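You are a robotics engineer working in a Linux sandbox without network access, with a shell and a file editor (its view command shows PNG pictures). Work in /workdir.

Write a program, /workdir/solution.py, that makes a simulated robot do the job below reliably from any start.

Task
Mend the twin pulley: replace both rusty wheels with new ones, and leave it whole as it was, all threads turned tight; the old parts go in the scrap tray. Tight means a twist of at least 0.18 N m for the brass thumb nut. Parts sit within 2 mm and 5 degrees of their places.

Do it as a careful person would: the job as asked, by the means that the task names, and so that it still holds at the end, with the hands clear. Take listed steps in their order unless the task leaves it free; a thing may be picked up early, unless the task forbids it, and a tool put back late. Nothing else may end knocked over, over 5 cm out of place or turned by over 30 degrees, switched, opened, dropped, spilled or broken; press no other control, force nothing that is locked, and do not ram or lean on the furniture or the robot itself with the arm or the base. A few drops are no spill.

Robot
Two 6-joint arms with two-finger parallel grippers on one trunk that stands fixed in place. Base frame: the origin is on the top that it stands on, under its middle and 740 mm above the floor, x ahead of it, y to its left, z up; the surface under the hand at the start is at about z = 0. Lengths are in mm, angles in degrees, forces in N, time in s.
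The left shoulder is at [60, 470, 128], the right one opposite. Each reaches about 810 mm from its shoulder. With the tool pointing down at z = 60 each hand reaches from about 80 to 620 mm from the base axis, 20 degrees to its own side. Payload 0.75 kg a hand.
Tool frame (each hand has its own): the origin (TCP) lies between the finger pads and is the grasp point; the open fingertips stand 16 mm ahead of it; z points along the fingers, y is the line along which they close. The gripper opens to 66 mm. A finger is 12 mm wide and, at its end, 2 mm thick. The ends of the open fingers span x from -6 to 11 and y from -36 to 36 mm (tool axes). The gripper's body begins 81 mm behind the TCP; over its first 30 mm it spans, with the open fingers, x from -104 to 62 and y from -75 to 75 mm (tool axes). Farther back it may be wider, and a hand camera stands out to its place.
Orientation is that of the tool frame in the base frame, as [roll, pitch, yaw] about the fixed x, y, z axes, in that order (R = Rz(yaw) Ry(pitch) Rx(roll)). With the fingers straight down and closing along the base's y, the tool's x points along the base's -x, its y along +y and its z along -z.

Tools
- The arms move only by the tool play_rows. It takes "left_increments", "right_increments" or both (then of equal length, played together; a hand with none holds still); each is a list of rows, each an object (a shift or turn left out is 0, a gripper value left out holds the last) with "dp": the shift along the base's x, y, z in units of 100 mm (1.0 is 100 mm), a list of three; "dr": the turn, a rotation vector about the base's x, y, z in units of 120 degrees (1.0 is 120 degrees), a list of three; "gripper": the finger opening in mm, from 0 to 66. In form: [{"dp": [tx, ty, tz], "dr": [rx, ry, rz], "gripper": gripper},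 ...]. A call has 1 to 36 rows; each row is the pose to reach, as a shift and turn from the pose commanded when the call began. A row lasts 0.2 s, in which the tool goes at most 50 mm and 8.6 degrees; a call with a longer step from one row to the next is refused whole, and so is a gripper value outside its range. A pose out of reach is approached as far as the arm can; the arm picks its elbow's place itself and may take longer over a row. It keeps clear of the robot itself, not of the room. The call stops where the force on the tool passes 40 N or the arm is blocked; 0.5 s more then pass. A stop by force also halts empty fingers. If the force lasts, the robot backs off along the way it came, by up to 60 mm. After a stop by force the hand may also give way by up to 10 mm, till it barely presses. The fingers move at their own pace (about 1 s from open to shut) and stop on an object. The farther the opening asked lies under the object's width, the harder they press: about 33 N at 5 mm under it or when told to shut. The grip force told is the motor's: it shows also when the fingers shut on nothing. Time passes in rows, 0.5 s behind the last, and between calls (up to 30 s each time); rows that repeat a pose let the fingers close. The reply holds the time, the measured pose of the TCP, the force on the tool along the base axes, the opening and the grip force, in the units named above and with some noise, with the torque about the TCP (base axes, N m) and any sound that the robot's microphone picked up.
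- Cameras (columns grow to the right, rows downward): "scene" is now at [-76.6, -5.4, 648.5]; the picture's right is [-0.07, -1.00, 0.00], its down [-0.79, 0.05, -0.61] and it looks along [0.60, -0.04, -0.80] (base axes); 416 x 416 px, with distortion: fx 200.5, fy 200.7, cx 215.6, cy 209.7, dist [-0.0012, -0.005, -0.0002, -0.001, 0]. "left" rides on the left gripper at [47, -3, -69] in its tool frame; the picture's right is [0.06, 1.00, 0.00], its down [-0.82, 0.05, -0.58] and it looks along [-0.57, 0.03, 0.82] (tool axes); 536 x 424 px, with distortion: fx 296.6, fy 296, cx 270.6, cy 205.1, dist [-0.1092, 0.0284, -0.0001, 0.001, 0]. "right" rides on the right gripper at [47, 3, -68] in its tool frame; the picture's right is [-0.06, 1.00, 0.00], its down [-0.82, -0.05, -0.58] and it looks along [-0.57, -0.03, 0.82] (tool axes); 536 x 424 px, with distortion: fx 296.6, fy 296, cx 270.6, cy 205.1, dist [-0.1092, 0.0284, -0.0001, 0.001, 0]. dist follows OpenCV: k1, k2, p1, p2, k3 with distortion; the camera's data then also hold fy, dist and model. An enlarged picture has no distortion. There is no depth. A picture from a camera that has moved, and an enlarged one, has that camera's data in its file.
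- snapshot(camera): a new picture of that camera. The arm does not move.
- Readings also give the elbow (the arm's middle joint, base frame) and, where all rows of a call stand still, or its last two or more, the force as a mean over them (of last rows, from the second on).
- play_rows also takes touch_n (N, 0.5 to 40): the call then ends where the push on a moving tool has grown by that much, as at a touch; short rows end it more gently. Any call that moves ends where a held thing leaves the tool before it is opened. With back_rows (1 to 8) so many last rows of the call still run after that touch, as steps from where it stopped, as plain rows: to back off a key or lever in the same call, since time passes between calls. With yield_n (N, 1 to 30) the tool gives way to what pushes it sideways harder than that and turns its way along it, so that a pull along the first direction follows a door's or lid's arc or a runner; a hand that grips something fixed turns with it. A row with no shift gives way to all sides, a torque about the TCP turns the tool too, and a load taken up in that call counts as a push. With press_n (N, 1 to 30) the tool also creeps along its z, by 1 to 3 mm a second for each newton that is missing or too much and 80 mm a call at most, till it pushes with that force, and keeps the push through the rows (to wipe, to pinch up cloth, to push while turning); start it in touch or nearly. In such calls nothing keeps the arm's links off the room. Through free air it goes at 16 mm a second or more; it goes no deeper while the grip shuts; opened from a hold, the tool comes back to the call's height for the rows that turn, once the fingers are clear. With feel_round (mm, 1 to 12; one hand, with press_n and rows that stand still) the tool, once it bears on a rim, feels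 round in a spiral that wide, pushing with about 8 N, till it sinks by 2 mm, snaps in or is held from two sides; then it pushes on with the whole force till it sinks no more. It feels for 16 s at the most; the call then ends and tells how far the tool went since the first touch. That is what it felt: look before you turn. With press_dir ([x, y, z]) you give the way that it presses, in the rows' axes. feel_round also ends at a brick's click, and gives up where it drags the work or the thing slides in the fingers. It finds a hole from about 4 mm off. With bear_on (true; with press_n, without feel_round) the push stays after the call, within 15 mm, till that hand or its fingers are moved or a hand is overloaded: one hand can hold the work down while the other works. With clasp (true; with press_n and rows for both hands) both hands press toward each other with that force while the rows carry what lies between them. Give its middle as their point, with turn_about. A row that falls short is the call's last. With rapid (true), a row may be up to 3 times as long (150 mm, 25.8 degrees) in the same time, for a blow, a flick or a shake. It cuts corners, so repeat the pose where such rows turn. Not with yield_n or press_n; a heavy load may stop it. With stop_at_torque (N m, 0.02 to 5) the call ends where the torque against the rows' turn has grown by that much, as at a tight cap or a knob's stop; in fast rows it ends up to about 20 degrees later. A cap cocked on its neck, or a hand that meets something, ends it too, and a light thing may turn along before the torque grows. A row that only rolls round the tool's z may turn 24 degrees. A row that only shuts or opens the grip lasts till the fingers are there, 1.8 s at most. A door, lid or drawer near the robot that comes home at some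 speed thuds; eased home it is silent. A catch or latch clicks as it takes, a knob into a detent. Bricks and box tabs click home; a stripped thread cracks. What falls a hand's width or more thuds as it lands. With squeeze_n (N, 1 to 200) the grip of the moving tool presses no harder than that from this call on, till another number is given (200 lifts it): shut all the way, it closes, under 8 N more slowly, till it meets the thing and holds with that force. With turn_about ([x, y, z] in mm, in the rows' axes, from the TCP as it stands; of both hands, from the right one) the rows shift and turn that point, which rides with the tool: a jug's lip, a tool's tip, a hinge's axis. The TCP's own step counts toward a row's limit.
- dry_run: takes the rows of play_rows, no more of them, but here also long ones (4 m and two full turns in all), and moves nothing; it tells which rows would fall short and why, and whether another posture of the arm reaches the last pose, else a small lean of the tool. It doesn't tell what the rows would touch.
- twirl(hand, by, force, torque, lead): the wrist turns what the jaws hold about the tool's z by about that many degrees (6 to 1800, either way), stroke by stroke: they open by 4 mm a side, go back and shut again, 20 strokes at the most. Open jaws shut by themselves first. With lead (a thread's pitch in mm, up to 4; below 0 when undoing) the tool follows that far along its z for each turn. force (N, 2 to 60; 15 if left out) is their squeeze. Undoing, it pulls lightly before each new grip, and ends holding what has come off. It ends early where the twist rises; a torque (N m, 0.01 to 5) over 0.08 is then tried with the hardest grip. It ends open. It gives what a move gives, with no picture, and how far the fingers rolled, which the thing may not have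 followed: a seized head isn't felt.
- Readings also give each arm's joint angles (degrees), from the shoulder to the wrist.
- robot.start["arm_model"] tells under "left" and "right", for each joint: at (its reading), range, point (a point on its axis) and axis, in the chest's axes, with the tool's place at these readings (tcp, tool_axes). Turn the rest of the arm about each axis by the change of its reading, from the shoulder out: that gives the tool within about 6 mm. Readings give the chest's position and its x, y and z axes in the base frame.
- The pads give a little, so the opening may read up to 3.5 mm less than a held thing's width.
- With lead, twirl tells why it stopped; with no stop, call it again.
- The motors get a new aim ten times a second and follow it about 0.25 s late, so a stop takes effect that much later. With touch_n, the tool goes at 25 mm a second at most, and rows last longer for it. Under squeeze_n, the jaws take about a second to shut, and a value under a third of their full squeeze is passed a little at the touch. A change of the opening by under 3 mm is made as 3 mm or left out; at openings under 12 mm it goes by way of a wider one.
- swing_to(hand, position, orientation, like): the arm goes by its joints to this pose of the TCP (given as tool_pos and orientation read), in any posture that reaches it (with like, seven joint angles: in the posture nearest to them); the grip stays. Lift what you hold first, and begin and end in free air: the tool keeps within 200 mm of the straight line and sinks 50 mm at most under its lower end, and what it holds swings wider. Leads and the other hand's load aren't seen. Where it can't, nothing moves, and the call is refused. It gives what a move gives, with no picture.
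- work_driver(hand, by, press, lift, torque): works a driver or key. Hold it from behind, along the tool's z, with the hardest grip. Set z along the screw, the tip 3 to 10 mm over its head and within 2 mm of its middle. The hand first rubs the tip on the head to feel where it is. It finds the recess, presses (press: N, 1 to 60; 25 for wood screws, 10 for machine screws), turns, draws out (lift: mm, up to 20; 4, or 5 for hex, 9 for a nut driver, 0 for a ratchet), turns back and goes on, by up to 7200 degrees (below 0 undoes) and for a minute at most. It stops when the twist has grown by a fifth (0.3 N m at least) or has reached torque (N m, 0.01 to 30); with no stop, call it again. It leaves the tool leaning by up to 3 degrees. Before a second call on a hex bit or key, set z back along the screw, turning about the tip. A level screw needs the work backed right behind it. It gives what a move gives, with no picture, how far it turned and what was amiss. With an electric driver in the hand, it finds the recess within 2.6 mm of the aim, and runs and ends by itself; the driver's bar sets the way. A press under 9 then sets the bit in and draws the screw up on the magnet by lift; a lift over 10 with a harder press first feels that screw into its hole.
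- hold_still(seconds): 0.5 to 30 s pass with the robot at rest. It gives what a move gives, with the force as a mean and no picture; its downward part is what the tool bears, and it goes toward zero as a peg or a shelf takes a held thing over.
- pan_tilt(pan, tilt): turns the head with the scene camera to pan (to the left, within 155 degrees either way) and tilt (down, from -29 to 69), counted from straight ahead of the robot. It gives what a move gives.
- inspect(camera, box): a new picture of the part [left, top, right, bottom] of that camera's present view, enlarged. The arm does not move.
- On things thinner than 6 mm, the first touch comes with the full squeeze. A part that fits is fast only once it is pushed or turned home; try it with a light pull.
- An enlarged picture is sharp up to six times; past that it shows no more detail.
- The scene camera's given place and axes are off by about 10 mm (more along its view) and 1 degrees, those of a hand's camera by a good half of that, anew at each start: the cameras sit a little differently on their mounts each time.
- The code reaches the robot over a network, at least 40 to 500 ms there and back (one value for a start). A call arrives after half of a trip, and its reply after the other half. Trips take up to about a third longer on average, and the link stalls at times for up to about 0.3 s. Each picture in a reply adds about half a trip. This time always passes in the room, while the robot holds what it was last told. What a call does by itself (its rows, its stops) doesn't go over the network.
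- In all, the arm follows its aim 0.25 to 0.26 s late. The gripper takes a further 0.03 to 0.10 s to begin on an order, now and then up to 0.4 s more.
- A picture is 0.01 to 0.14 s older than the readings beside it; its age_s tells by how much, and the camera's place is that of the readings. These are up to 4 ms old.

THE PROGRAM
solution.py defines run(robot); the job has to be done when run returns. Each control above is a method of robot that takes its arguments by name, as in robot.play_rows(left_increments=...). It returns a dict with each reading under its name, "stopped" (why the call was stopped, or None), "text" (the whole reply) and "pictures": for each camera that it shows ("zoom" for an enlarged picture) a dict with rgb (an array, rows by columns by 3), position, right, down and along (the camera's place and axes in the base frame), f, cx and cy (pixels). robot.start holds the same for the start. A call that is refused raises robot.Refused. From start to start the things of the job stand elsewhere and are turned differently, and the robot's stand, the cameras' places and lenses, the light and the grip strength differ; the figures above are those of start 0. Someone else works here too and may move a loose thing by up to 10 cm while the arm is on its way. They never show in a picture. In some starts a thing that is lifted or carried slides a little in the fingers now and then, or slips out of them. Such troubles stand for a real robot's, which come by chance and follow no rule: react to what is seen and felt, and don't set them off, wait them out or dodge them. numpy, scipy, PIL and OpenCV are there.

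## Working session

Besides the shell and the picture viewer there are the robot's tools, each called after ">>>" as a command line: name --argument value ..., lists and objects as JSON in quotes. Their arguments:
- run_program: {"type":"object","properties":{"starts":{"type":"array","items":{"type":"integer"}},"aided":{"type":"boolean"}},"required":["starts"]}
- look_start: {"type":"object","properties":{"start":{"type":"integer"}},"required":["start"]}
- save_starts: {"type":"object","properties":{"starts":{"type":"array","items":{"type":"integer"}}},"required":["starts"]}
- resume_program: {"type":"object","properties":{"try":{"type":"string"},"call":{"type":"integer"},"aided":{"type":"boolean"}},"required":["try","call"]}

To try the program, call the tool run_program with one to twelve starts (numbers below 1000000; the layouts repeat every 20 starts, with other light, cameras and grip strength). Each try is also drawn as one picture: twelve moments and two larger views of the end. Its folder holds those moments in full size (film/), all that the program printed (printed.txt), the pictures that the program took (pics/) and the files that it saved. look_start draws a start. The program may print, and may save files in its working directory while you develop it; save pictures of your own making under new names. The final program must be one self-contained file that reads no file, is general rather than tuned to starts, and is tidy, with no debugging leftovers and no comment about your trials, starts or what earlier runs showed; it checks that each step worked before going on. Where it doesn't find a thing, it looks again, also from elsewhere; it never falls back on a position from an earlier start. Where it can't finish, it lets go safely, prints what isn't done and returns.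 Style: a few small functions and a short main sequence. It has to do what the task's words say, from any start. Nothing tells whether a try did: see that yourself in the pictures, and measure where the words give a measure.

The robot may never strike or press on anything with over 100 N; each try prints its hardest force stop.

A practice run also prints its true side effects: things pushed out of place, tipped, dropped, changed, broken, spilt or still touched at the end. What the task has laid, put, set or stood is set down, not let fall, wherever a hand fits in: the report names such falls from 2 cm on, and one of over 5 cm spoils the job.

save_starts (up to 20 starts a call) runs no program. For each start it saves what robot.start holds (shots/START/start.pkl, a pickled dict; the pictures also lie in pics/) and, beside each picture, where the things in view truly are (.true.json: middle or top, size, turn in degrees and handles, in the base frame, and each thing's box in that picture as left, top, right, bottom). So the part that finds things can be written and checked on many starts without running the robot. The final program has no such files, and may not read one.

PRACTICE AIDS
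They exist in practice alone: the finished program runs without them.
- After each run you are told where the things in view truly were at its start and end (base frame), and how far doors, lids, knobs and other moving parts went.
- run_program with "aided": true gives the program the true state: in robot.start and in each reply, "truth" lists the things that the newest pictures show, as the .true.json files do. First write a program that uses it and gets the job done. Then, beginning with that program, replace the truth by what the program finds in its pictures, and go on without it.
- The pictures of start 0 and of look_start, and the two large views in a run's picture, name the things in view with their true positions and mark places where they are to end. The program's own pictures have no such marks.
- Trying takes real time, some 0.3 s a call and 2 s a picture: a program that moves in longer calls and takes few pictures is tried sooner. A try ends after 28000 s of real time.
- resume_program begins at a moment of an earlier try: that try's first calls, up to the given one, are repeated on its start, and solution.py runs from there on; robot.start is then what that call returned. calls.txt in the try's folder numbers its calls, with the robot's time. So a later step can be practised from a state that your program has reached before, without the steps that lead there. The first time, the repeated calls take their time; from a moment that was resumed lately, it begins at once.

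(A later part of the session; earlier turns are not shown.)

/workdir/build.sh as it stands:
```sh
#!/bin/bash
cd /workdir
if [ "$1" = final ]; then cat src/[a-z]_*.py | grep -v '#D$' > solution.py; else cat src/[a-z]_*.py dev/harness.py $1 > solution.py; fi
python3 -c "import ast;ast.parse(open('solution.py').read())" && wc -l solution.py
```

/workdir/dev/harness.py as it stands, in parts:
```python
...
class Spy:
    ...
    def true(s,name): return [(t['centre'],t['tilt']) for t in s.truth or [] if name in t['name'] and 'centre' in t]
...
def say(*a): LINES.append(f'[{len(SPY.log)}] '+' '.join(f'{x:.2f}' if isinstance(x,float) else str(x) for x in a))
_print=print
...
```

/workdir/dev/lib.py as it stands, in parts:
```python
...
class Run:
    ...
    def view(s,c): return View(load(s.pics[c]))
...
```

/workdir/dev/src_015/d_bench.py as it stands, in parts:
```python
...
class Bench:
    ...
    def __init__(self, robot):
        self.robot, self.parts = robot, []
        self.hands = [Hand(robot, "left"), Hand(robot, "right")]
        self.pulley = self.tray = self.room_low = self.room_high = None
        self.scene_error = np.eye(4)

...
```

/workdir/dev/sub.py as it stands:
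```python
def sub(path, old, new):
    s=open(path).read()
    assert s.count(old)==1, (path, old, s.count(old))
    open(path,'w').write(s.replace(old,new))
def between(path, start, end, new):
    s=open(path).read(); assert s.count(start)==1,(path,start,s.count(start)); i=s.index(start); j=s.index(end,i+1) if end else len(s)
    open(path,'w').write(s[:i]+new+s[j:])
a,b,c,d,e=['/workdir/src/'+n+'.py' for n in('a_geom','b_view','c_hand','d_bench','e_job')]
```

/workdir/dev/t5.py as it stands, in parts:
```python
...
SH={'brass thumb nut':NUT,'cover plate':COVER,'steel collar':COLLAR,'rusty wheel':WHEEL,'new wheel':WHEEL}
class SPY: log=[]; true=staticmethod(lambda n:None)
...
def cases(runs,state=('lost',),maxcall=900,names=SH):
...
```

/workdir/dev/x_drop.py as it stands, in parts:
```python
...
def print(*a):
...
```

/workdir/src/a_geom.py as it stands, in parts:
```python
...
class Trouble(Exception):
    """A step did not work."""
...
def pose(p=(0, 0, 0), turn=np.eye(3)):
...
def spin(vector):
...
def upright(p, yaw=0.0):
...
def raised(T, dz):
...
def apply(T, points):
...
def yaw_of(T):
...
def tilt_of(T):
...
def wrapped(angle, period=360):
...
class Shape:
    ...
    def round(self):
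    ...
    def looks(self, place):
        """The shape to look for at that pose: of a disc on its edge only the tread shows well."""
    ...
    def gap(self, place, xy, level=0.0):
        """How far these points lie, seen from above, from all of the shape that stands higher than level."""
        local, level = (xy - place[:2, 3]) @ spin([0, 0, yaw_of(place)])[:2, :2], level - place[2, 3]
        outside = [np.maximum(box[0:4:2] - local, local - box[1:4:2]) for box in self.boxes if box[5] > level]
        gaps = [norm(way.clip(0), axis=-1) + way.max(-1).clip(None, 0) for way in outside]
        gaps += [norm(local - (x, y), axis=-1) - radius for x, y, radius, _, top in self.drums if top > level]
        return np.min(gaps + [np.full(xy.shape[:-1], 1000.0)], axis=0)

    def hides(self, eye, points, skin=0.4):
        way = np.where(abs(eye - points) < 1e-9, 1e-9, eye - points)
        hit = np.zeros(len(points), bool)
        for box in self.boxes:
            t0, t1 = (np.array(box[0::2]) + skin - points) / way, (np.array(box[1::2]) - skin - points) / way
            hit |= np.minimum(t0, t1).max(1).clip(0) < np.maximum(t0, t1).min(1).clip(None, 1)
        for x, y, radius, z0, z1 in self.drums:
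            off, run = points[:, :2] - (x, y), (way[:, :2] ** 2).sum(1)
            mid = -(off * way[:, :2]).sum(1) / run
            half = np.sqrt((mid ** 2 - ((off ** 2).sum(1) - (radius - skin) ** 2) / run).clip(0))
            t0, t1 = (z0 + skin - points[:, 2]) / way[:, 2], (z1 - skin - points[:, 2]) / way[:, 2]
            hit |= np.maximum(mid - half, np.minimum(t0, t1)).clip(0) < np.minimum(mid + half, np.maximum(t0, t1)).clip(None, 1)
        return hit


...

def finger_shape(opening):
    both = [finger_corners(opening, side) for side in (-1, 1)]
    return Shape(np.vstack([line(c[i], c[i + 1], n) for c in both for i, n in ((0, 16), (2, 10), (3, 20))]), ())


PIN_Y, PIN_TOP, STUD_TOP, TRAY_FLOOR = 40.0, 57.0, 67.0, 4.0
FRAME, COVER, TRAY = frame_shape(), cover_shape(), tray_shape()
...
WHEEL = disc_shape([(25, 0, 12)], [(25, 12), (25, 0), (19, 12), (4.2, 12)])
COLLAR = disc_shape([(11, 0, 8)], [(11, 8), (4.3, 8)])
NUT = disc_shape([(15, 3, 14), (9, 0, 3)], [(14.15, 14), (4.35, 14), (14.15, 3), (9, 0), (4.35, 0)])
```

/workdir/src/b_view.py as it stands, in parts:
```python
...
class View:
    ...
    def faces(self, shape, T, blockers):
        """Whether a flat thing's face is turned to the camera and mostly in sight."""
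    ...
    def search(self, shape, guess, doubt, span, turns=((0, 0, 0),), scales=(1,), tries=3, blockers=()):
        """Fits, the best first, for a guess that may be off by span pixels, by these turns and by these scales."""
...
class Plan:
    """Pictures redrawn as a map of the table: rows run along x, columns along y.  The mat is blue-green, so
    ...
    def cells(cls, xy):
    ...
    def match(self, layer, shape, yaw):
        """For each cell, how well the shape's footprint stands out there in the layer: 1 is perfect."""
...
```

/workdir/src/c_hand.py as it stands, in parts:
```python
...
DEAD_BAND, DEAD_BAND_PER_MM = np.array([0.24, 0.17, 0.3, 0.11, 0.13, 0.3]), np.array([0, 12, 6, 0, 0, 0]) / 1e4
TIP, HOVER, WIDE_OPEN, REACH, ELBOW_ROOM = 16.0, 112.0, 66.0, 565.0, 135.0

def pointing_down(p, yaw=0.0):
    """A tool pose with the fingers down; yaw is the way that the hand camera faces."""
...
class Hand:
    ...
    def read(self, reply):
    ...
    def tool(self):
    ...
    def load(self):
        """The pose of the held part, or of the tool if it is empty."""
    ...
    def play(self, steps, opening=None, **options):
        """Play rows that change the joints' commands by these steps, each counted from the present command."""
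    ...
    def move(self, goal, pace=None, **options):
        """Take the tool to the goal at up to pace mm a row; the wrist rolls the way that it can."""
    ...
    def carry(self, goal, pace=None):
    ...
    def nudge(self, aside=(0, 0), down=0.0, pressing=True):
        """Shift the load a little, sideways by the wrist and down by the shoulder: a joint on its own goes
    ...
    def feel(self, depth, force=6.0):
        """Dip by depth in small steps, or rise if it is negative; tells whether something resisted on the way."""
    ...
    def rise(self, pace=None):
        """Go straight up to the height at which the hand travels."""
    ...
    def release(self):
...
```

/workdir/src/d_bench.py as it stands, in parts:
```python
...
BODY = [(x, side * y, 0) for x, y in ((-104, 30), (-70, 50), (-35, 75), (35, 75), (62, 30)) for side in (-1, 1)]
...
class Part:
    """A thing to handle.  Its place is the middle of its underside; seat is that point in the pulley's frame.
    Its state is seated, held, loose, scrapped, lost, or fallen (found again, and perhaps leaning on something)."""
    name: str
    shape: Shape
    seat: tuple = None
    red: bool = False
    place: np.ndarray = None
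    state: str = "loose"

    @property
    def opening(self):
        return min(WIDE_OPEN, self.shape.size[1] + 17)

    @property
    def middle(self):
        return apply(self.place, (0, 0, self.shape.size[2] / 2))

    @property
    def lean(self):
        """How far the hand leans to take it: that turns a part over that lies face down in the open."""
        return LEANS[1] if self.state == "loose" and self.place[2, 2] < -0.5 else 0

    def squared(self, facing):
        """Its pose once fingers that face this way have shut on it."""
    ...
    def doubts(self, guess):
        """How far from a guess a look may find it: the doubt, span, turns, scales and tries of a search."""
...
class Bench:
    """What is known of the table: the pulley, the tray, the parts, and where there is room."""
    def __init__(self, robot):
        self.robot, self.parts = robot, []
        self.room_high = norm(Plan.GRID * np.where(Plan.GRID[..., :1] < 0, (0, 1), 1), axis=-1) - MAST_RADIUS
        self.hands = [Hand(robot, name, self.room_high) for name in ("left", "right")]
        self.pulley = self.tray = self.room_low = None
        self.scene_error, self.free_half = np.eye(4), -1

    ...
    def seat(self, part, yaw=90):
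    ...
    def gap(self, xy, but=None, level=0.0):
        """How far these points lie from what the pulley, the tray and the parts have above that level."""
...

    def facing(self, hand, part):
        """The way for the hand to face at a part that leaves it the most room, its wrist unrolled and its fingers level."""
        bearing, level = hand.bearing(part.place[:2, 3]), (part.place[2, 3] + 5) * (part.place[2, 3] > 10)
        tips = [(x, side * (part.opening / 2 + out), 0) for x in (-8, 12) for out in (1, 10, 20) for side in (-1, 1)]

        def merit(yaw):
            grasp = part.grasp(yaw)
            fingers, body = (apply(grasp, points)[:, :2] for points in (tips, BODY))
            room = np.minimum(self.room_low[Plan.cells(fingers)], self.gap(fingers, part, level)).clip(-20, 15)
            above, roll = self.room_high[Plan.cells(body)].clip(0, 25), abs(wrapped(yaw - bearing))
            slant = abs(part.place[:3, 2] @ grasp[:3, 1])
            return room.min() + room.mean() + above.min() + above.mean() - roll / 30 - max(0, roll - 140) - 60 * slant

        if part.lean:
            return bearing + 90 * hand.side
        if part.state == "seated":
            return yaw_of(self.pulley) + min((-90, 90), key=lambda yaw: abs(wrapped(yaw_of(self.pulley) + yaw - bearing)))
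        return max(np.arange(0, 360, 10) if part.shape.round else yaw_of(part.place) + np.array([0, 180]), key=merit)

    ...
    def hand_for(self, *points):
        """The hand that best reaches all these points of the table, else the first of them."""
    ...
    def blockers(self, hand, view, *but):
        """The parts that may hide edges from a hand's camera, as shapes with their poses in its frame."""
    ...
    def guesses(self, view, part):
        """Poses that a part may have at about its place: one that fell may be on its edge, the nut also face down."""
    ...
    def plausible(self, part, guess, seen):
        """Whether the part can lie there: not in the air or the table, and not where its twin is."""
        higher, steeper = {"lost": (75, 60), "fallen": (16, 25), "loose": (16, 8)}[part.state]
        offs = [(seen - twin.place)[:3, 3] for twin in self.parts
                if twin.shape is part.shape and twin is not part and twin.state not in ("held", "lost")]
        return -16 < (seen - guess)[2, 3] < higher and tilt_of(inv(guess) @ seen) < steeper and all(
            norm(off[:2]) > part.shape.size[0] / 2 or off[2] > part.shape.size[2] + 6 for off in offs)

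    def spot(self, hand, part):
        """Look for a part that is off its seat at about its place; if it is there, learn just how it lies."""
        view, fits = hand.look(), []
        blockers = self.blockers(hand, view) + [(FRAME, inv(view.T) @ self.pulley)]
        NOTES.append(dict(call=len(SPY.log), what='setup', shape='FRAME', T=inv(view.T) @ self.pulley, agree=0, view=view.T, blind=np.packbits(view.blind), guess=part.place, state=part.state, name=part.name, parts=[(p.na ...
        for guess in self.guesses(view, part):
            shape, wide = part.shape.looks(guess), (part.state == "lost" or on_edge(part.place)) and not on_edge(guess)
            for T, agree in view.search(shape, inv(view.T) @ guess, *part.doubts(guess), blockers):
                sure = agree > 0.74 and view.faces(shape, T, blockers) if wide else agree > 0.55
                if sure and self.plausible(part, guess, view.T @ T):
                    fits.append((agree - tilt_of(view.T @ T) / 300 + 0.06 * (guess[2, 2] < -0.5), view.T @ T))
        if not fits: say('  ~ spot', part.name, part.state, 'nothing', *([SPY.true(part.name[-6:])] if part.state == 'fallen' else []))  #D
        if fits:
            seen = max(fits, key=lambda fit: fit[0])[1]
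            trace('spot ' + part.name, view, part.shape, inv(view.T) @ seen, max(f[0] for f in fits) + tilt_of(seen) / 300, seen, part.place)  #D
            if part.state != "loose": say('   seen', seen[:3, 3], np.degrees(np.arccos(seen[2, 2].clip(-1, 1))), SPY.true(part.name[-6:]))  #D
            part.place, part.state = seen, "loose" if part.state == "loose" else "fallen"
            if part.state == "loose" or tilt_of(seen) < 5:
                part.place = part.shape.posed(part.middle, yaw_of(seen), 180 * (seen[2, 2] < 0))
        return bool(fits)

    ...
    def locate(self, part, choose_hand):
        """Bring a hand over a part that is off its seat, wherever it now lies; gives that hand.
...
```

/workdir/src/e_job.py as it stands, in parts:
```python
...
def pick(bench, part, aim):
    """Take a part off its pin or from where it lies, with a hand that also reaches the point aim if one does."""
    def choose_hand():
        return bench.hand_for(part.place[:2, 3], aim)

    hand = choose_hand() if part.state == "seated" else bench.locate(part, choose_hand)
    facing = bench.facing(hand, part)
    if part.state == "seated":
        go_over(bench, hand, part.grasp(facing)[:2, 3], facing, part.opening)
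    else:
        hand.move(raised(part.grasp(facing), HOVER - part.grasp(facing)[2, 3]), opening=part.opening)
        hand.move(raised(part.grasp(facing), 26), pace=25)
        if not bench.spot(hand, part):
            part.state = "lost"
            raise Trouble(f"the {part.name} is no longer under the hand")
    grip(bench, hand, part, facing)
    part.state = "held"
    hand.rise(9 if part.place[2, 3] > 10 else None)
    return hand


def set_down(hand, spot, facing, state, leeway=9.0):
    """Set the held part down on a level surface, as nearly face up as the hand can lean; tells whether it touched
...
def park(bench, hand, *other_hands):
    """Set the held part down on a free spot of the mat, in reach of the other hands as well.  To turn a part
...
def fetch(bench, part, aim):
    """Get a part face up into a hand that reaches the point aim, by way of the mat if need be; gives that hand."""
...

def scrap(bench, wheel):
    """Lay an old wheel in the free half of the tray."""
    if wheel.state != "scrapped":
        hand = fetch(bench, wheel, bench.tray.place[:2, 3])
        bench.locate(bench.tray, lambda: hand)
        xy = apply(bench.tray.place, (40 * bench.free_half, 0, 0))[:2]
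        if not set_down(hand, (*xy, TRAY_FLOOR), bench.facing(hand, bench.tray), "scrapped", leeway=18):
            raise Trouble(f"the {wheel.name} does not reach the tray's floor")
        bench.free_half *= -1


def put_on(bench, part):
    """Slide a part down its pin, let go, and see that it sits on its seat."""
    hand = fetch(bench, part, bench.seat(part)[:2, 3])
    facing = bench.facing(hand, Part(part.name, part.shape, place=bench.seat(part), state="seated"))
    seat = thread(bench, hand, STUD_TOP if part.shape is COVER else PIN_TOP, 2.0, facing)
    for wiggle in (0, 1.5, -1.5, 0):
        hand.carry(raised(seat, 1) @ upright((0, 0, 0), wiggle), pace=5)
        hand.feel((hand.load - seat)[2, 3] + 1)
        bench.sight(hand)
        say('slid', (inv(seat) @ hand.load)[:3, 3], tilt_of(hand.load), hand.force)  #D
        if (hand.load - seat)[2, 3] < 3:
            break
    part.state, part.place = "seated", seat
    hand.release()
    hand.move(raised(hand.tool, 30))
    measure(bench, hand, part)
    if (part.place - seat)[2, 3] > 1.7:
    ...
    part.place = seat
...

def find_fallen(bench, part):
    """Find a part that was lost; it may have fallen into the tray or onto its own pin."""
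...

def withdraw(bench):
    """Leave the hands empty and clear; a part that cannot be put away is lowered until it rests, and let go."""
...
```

View /workdir/dev/m.png

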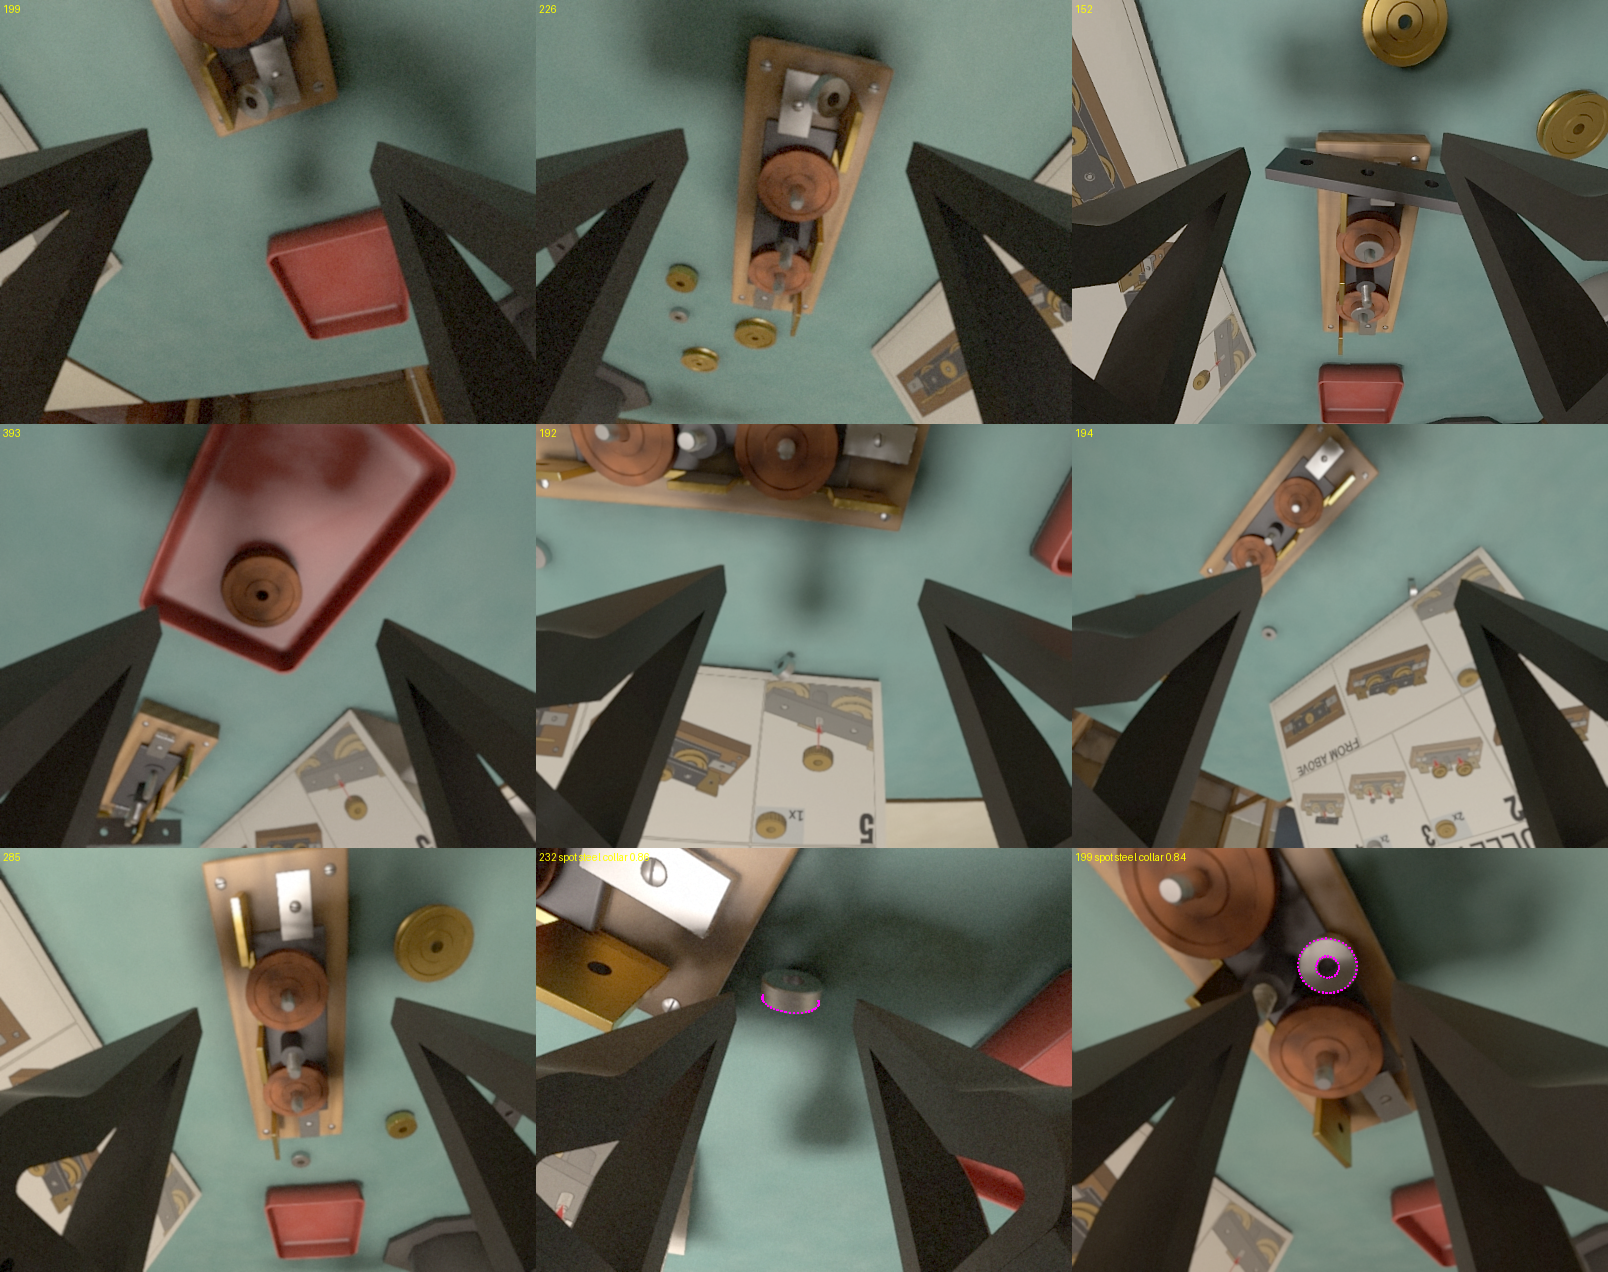

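```bash
cd /workdir && cat > dev/t9.py <<'E'
exec(open('/workdir/dev/t5.py').read().split("if __name__")[0])
np.set_printoptions(precision=1)
def why(run,call):
    for case in cases([run],state=('lost','fallen')):
        d,n,v,pul,tr,B=case
        if n['call']!=call: continue
        part=Part(n['name'],SH[n['name']],red='rusty' in n['name'],place=n['guess'],state='lost')
        B.pulley=pul; B.parts=[Part(a,SH[a],place=p,state=s) for a,s,p in n['parts'] if not np.allclose(p,n['guess'])]+[part]
        h=B.hands[0]; blockers=B.blockers(h,v)+[(FRAME,inv(v.T)@pul)]
        print(run,call,'true',tr,[ (p.name,p.state,p.middle) for p in B.parts if p.shape is part.shape])
        for guess in B.guesses(v,part):
            shape=part.shape.looks(guess)
            for T,agree in v.search(shape,inv(v.T)@guess,*part.doubts(guess),blockers)[:5]:
                W=v.T@T; print('   ',round(agree,2),apply(W,(0,0,part.shape.size[2]/2)),round(tilt_of(W)),v.faces(shape,T,blockers),B.plausible(part,guess,W))
for a in sys.argv[1:]: why('020_start'+a.split(':')[0],int(a.split(':')[1]))
E
python3 dev/t9.py 149:199 149:226 145:285 140:393 144:427 152:322; python3 dev/brief.py 020_start145 308 335
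```

```text
020_start149 199 true [(array([343. ,  64.9,  29. ]), 34), (array([ 249.4, -212.4,    4. ]), 0)] [('steel collar', 'loose', array([ 243. , -204.3,    4. ])), ('steel collar', 'lost', array([342.4,  70.5,   4. ]))]
    0.6 [348.2  67.5  22.5] 10 True True
    0.58 [348.3  67.1  23.7] 8 True True
    0.0 [342.4  70.5   4. ] 0 False True
    0.0 [342.4  70.5   4. ] 0 False True
    0.0 [342.4  70.5   4. ] 0 False True
020_start149 226 true [(array([343. ,  64.9,  29. ]), 34), (array([ 249.4, -212.4,    4. ]), 0)] [('steel collar', 'loose', array([ 243. , -204.3,    4. ])), ('steel collar', 'lost', array([337.3,  39.6,   4. ]))]
    0.0 [337.3  39.6   4. ] 0 False True
    0.0 [337.3  39.6   4. ] 0 False True
    0.0 [337.3  39.6   4. ] 0 False True
    0.0 [337.3  39.6   4. ] 0 False True
    0.0 [337.3  39.6   4. ] 0 False True
020_start145 285 true [(array([283.7,  65.7,  34. ]), 0), (array([287.9, -14.2,  34. ]), 0)] [('rusty wheel', 'seated', array([283.7,  65.7,  34. ])), ('new wheel', 'loose', array([ 288., -270.,    6.])), ('new wheel', 'loose', array([180., -30.,   6.])), ('rusty wheel', 'lost', array([287.4, -14.2,   6. ]))]
    0.7 [286.2 -13.5  33.5] 2 True True
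    0.57 [286.2 -17.8  39.9] 9 True True
    0.55 [286.5 -20.6  43.4] 17 True True
    0.54 [286.2 -16.3  36.9] 9 True True
    0.5 [286.8 -20.7  43.9] 18 True True
020_start140 393 true [(array([274.2, 196.7,  22. ]), 0), (array([272.4, 192.6,  10. ]), 0)] [('rusty wheel', 'scrapped', array([283.2, 189.4,  10. ])), ('new wheel', 'loose', array([ 276., -279.,    6.])), ('new wheel', 'loose', array([ 135., -216.,    6.])), ('rusty wheel', 'lost', array([282.3, 208.7,   6. ]))]
    0.66 [284.8 201.9  28. ] 16 True True
    0.63 [285.5 199.6  27.6] 4 True False
    0.63 [285.5 199.6  27.5] 4 True False
    0.62 [285.5 199.6  27.5] 4 True False
    0.6 [284.4 203.1  29.1] 14 True True
020_start152 322 true [(array([333.5, 339.6,  22. ]), 0), (array([335.5, 345.6,  10. ]), 0)] [('rusty wheel', 'scrapped', array([342.3, 344. ,   8.1])), ('new wheel', 'loose', array([ 270., -171.,    6.])), ('new wheel', 'loose', array([ 102., -117.,    6.])), ('rusty wheel', 'lost', array([340.3, 341.3,   6. ]))]
    0.87 [339.8 338.9  21.5] 2 True False
    0.86 [339.8 338.4  20.5] 4 True False
    0.86 [339.8 338.4  20.5] 4 True False
    0.85 [339.9 339.3  22.4] 2 True False
    0.84 [339.9 338.   19.8] 5 True False
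[309] ~ spot rusty wheel lost nothing
[309] PRINT the rusty wheel is nowhere to be seen
[312] ~ spot rusty wheel lost nothing
[331] ~ spot rusty wheel 0.81 [-32.2 -2.6 26.2] [0.2 2.1 0. ]
[331] seen [285.5 -12.1 26.2] 2.13 [([189.0, -32.0, 6.0], 0), ([295.0, -272.0, 6.0], 0), ([290.0, 60.0, 34.0], 0), ([290.0, -20.0, 34.0], 0)]
[333] ~ spot rusty wheel 0.71 [1.1 1.6 0.8] [-0.1 0.7 -0. ]
[333] seen [287.2 -13.4 27. ] 0.70 [([189.0, -32.0, 6.0], 0), ([295.0, -272.0, 6.0], 0), ([290.0, 60.0, 34.0], 0), ([290.0, -20.0, 34.0], 0)]
```

```bash
cd /workdir && cp -r src dev/src_020 && python3 - <<'E'
exec(open('dev/sub.py').read())
between(a,'''        outside = [np.maximum(box[0:4:2]''','''    def hides(''','''        outside = [np.maximum(box[0:4:2] - local, local - box[1:4:2]) for box in self.boxes]
        gaps = [norm(way.clip(0), axis=-1) + way.max(-1).clip(None, 0) for way in outside]
        gaps += [norm(local - (x, y), axis=-1) - radius for x, y, radius, _, _ in self.drums]
        return np.min([np.where(solid[-1] > level, gap, 1000) for solid, gap in zip(self.boxes + self.drums, gaps)], axis=0)

''')
sub(a,'''def finger_shape(opening):''','''def finger_hull(opening):
    """Points round both fingers, from their tips up, in the tool frame."""
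    return [(x, side * (opening / 2 + out), TIP - up) for up in (0, 8, 18, 30, 45) for side in (-1, 1)
            for x in (-1.1 - 0.36 * up, 3.8, 8.7 + 0.2 * up) for out in (0, 1.6 + 0.44 * up)]


def finger_shape(opening):''')
sub(a,'PIN_Y, PIN_TOP, STUD_TOP, TRAY_FLOOR = 40.0, 57.0, 67.0, 4.0','PIN_Y, PIN_TOP, STUD_TOP, TRAY_FLOOR, TIP = 40.0, 57.0, 67.0, 4.0, 16.0')
sub(c,'TIP, HOVER, WIDE_OPEN, REACH, ELBOW_ROOM = 16.0, 112.0,','HOVER, WIDE_OPEN, REACH, ELBOW_ROOM = 112.0,')
sub(d,'''or fallen (found again, and perhaps leaning on something)."""''','''or fallen (found again, and perhaps leaning on something).
    Setbacks counts the troubles with it since it was last taken."""''')
sub(d,'''    state: str = "loose"
''','''    state: str = "loose"
    setbacks: int = 0
''')
sub(d,'self.shape.size[1] + 17)','self.shape.size[1] + (11 if self.state == "fallen" else 17))')
sub(d,'self.scene_error, self.free_half = np.eye(4), -1','self.scene_error = np.eye(4)')
between(d,'''    def facing(self, hand, part):''','''        if part.lean:''','''    def room(self, tool, opening, part):
        """How far the points round the fingers lie from all but this part, with the tool at that pose."""
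        points = apply(tool, finger_hull(opening))
        return np.minimum(self.room_low[Plan.cells(points[:, :2])], self.gap(points[:, :2], part, points[:, 2] + 4))

    def facing(self, hand, part):
        """The way for the hand to face at a part that leaves it the most room, its wrist unrolled and its fingers level."""
        bearing = hand.bearing(part.place[:2, 3])

        def merit(yaw):
            grasp = part.grasp(yaw)
            room = self.room(grasp, part.opening, part).clip(-20, 20)
            above = self.room_high[Plan.cells(apply(grasp, BODY)[:, :2])].clip(0, 25)
            roll, slant = abs(wrapped(yaw - bearing)), abs(part.place[:3, 2] @ grasp[:3, 1])
            return 1.5 * room.min() + room.mean() + above.min() + above.mean() - roll / 30 - max(0, roll - 140) - 60 * slant

''')
sub(d,'''norm(off[:2]) > part.shape.size[0] / 2 or off[2] > part.shape.size[2] + 6 for off in offs)''',
 '''norm(off[:2]) > part.shape.size[0] / 2 or off[2] > part.shape.size[2] + (-5 if part.elusive else 6) for off in offs)''')
sub(d,'''sure = agree > 0.74 and view.faces''','''sure = agree > (0.58 if part.elusive else 0.74) and view.faces''')
sub(d,'''    @property
    def lean(self):''','''    @property
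    def elusive(self):
        """Whether a search for it has to make do with a poor match."""
        return self.setbacks > 1

    @property
    def lean(self):''')
sub(e,'''    part.state = "held"
    hand.rise(9 if''','''    part.state, part.setbacks = "held", 0
    hand.rise(9 if''')
sub(e,'''hand.move(raised(part.grasp(facing), 26), pace=25)''','''hand.move(raised(part.grasp(facing), 26), pace=25 if part.state == "loose" else 12)''')
between(e,'''def scrap(bench, wheel):''','''def put_on(''','''def scrap(bench, wheel):
    """Lay an old wheel in a free half of the tray, the far one first."""
    if wheel.state != "scrapped":
        hand = fetch(bench, wheel, bench.tray.place[:2, 3])
        bench.locate(bench.tray, lambda: hand)
        halves = apply(bench.tray.place, [(x, 0, TRAY_FLOOR) for x in (-40, 40)])
        spot = max(halves, key=lambda p: bench.gap(p[:2], level=p[2] + 1) + 0.05 * norm(p - bench.pulley[:3, 3]))
        if not set_down(hand, spot, bench.facing(hand, bench.tray), "scrapped", leeway=18):
            raise Trouble(f"the {wheel.name} does not reach the tray's floor")


''')
between(e,'''def find_fallen(bench, part):''','''def withdraw(''','''def draw_out(bench, hand, part):
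    """Press the shut fingertips on a part in a tight spot, and draw it toward the open."""
    top = part.middle + (0, 0, abs(part.place[2, :3]) @ part.shape.size / 2 + TIP)
    ways = [spin([0, 0, yaw])[:2, 0] for yaw in range(0, 360, 15)]
    way = max(ways, key=lambda way: bench.gap(top[:2] + np.outer((6, 12, 24), way), part, part.middle[2] + 2).clip(None, 60).sum())
    poses = [pointing_down(top, hand.bearing(top[:2]) + roll) @ pose((-3.8, 0, 0)) for roll in range(-120, 121, 15)]
    goal = max(poses, key=lambda T: bench.room(T, 0, part).min())
    hand.move(raised(goal, HOVER - top[2]), opening=0)
    hand.move(hand.above(goal, 14), pace=12)
    hand.feel(24, force=4)
    say('draw', way, hand.tool[:3, 3], top, hand.force)  #D
    for _ in range(5):
        hand.nudge(6 * way, down=1.0 * (hand.push < 6))
        say('drawn', hand.tool[:3, 3], hand.force, SPY.true(part.name[-6:]))  #D
    hand.rise(12)
    part.state, part.place = "lost", upright((*(top[:2] + 30 * way), 0), yaw_of(part.place))


def recover(bench, part):
    """Find a part that was lost, and get it to where the fingers fit round it.  It may be back on its own pin;
    an old wheel that cannot be got out of the tray again stays there."""
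    for _ in range(3):
        hand = bench.locate(part, lambda: bench.hand_for(part.place[:2, 3]))
        off = (part.place - bench.seat(part))[:3, 3]
        if norm(off[:2]) < 5 and off[2] > -6 and part.place[2, 2] > 0.98:
            part.state, part.place = "seated", raised(bench.seat(part), max(0, off[2]))
        elif part.red and part.setbacks > 4 and TRAY.gap(bench.tray.place, part.middle[:2]) < -15:
            part.state = "scrapped"
        elif bench.room(part.grasp(bench.facing(hand, part)), part.opening, part).min() < 2 * part.setbacks - 4:
            draw_out(bench, hand, part)
        if part.state != "lost":
            break


def empty(bench, hand):
    """Put down what the hand holds, and take it up.  After a slip the fingers may have caught a pin instead."""
    if hand.part and (hand.part.state == "seated" or hand.part.state == "lost"
                      and hand.tool[2, 3] < STUD_TOP + TIP and hand.feel(-8, force=12)):
        hand.release()
    hand.rise(9)
    if hand.part:
        park(bench, hand)


def persist(bench, step, *parts):
    """Do a step; after trouble, empty the hands, find what fell and try again.  Tells whether it got done."""
    for attempt in range(9):
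        try:
            for hand in bench.hands if attempt else ():
                empty(bench, hand)
            for part in bench.parts:
                if part.state == "lost" or part.state == "fallen" and part.setbacks:
                    recover(bench, part)
            step(bench, *parts)
            return True
        except (Trouble, bench.robot.Refused) as trouble:
            print(trouble)
            for part in parts:
                part.setbacks += 1
            if 'nowhere' in str(trouble) and parts and parts[0].setbacks > 3: break  #D
    return False


''')
E
grep -n "setbacks" src/*.py
```

```text
src/d_bench.py:20:    setbacks: int = 0
src/d_bench.py:33:        return self.setbacks > 1
src/e_job.py:107:    part.state, part.setbacks = "held", 0
src/e_job.py:342:        elif part.red and part.setbacks > 4 and TRAY.gap(bench.tray.place, part.middle[:2]) < -15:
src/e_job.py:344:        elif bench.room(part.grasp(bench.facing(hand, part)), part.opening, part).min() < 2 * part.setbacks - 4:
src/e_job.py:367:                if part.state == "lost" or part.state == "fallen" and part.setbacks:
src/e_job.py:374:                part.setbacks += 1
src/e_job.py:375:            if 'nowhere' in str(trouble) and parts and parts[0].setbacks > 3: break  #D
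```

```bash
cd /workdir && cat > dev/x_tight.py <<'E'

# artificial drops onto the pulley and into the tray, to practise the recovery
def print(*a):
    say('PRINT',*a)
def toss(bench,part,xy,rng):
    hand=pick(bench,part,xy)
    hand.carry(upright((*xy,HOVER-TIP),yaw_of(hand.load)))
    hand.release(); hand.play([np.zeros(6)]*3)
    part.state,part.place='lost',upright((*hand.load[:2,3],0),yaw_of(hand.load))
def _run(robot):
    rng=np.random.default_rng(int(abs(robot.start['pictures']['scene']['position'][0])*1000))
    bench = Bench(robot)
    nut, cover = Part("brass thumb nut", NUT, (0, 0, 57)), Part("cover plate", COVER, (0, 0, 49))
    collars = [Part("steel collar", COLLAR, (0, y, 40)) for y in (-PIN_Y, PIN_Y)]
    old = [Part("rusty wheel", WHEEL, (0, y, 28), red=True) for y in (-PIN_Y, PIN_Y)]
    new = [Part("new wheel", WHEEL, (0, y, 28)) for y in (-PIN_Y, PIN_Y)]
    for s in [(check_cameras,), (find_pulley, nut, cover, *collars, *old), (find_tray_and_spares, *new),(unscrew,nut),(set_aside,cover)]:
        assert persist(bench,*s)
    P=np.array([t['centre'] for t in robot.start['truth'] if 'nut' in t['name']][0]); P[2]=0
    def trial(part,xy,step):
        if not persist(bench,lambda b,p:toss(b,p,xy,rng),part): return False
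        n=len(SPY.log); part.setbacks=1; bench.hands[0].robot.snapshot(camera='scene')
        where=[(list(map(int,(np.array(c)-P)@bench.pulley[:3,:3])),t) for c,t in SPY.true(part.name[-9:])]
        ok=persist(bench,step,part)
        msgs=[l.split('PRINT the ')[-1][:42] for l in LINES if 'PRINT' in l and int(l[1:l.index(']')])>n]
        draws=sum(' draw ' in l and int(l[1:l.index(']')])>n for l in LINES)
        _print(n,len(SPY.log),part.name[-6:],'OK' if ok else 'FAIL',where,'draws',draws,'troubles',len(msgs),[m[-22:] for m in msgs][:3])
        if not ok: bench.parts.remove(part)
        return ok
    for part in collars+[nut]:
        for k in range(2 if part is not nut else 1):
            if not trial(part,apply(bench.pulley,(rng.uniform(-35,25),rng.uniform(-115,115),0))[:2],set_aside): break
    for part in old:
        trial(part,apply(bench.tray.place,(rng.uniform(-62,62),rng.uniform(-37,37),0))[:2],scrap)
    withdraw(bench)
E
./build.sh dev/x_tight.py && python3 - <<'E'
exec(open('/workdir/dev/t5.py').read().split("if __name__")[0])
np.set_printoptions(precision=1)
# offline check of room and facing on the two tight cases
for run,call in (('020_start142',232),('020_start143',199)):
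    for d,n,v,pul,tr,B in cases([run],state=('fallen',)):
        if n['call']!=call: continue
        part=Part(n['name'],SH[n['name']],place=n['guess'],state='fallen'); B.pulley=pul
        B.parts=[Part(a,SH[a],place=p,state=s) for a,s,p in n['parts'] if not np.allclose(p,n['guess'])]+[part]
        B.room_low=np.full(Plan.GRID.shape[:2],100.)
        h=B.hand_for(part.place[:2,3]); f=B.facing(h,part); print(run,f,B.room(part.grasp(f),part.opening,part).min(),apply(inv(pul),part.middle))
        print([round(B.room(part.grasp(y),part.opening,part).min()) for y in range(0,360,20)])
E
```

```text
1417 solution.py
020_start142 20 -0.875362284887899 [  7.8 136.5   7.5]
[0, -1, 1, 5, 11, 11, 5, 1, -1, 0, -1, 0, 4, 10, 10, 4, 0, -1]
020_start143 20 2.150998798991534 [-24.6   9.2  31.3]
[-3, 2, 0, -4, -3, -3, -3, -4, -4, -3, 2, 1, -4, -3, -4, -4, -4, -4]
```

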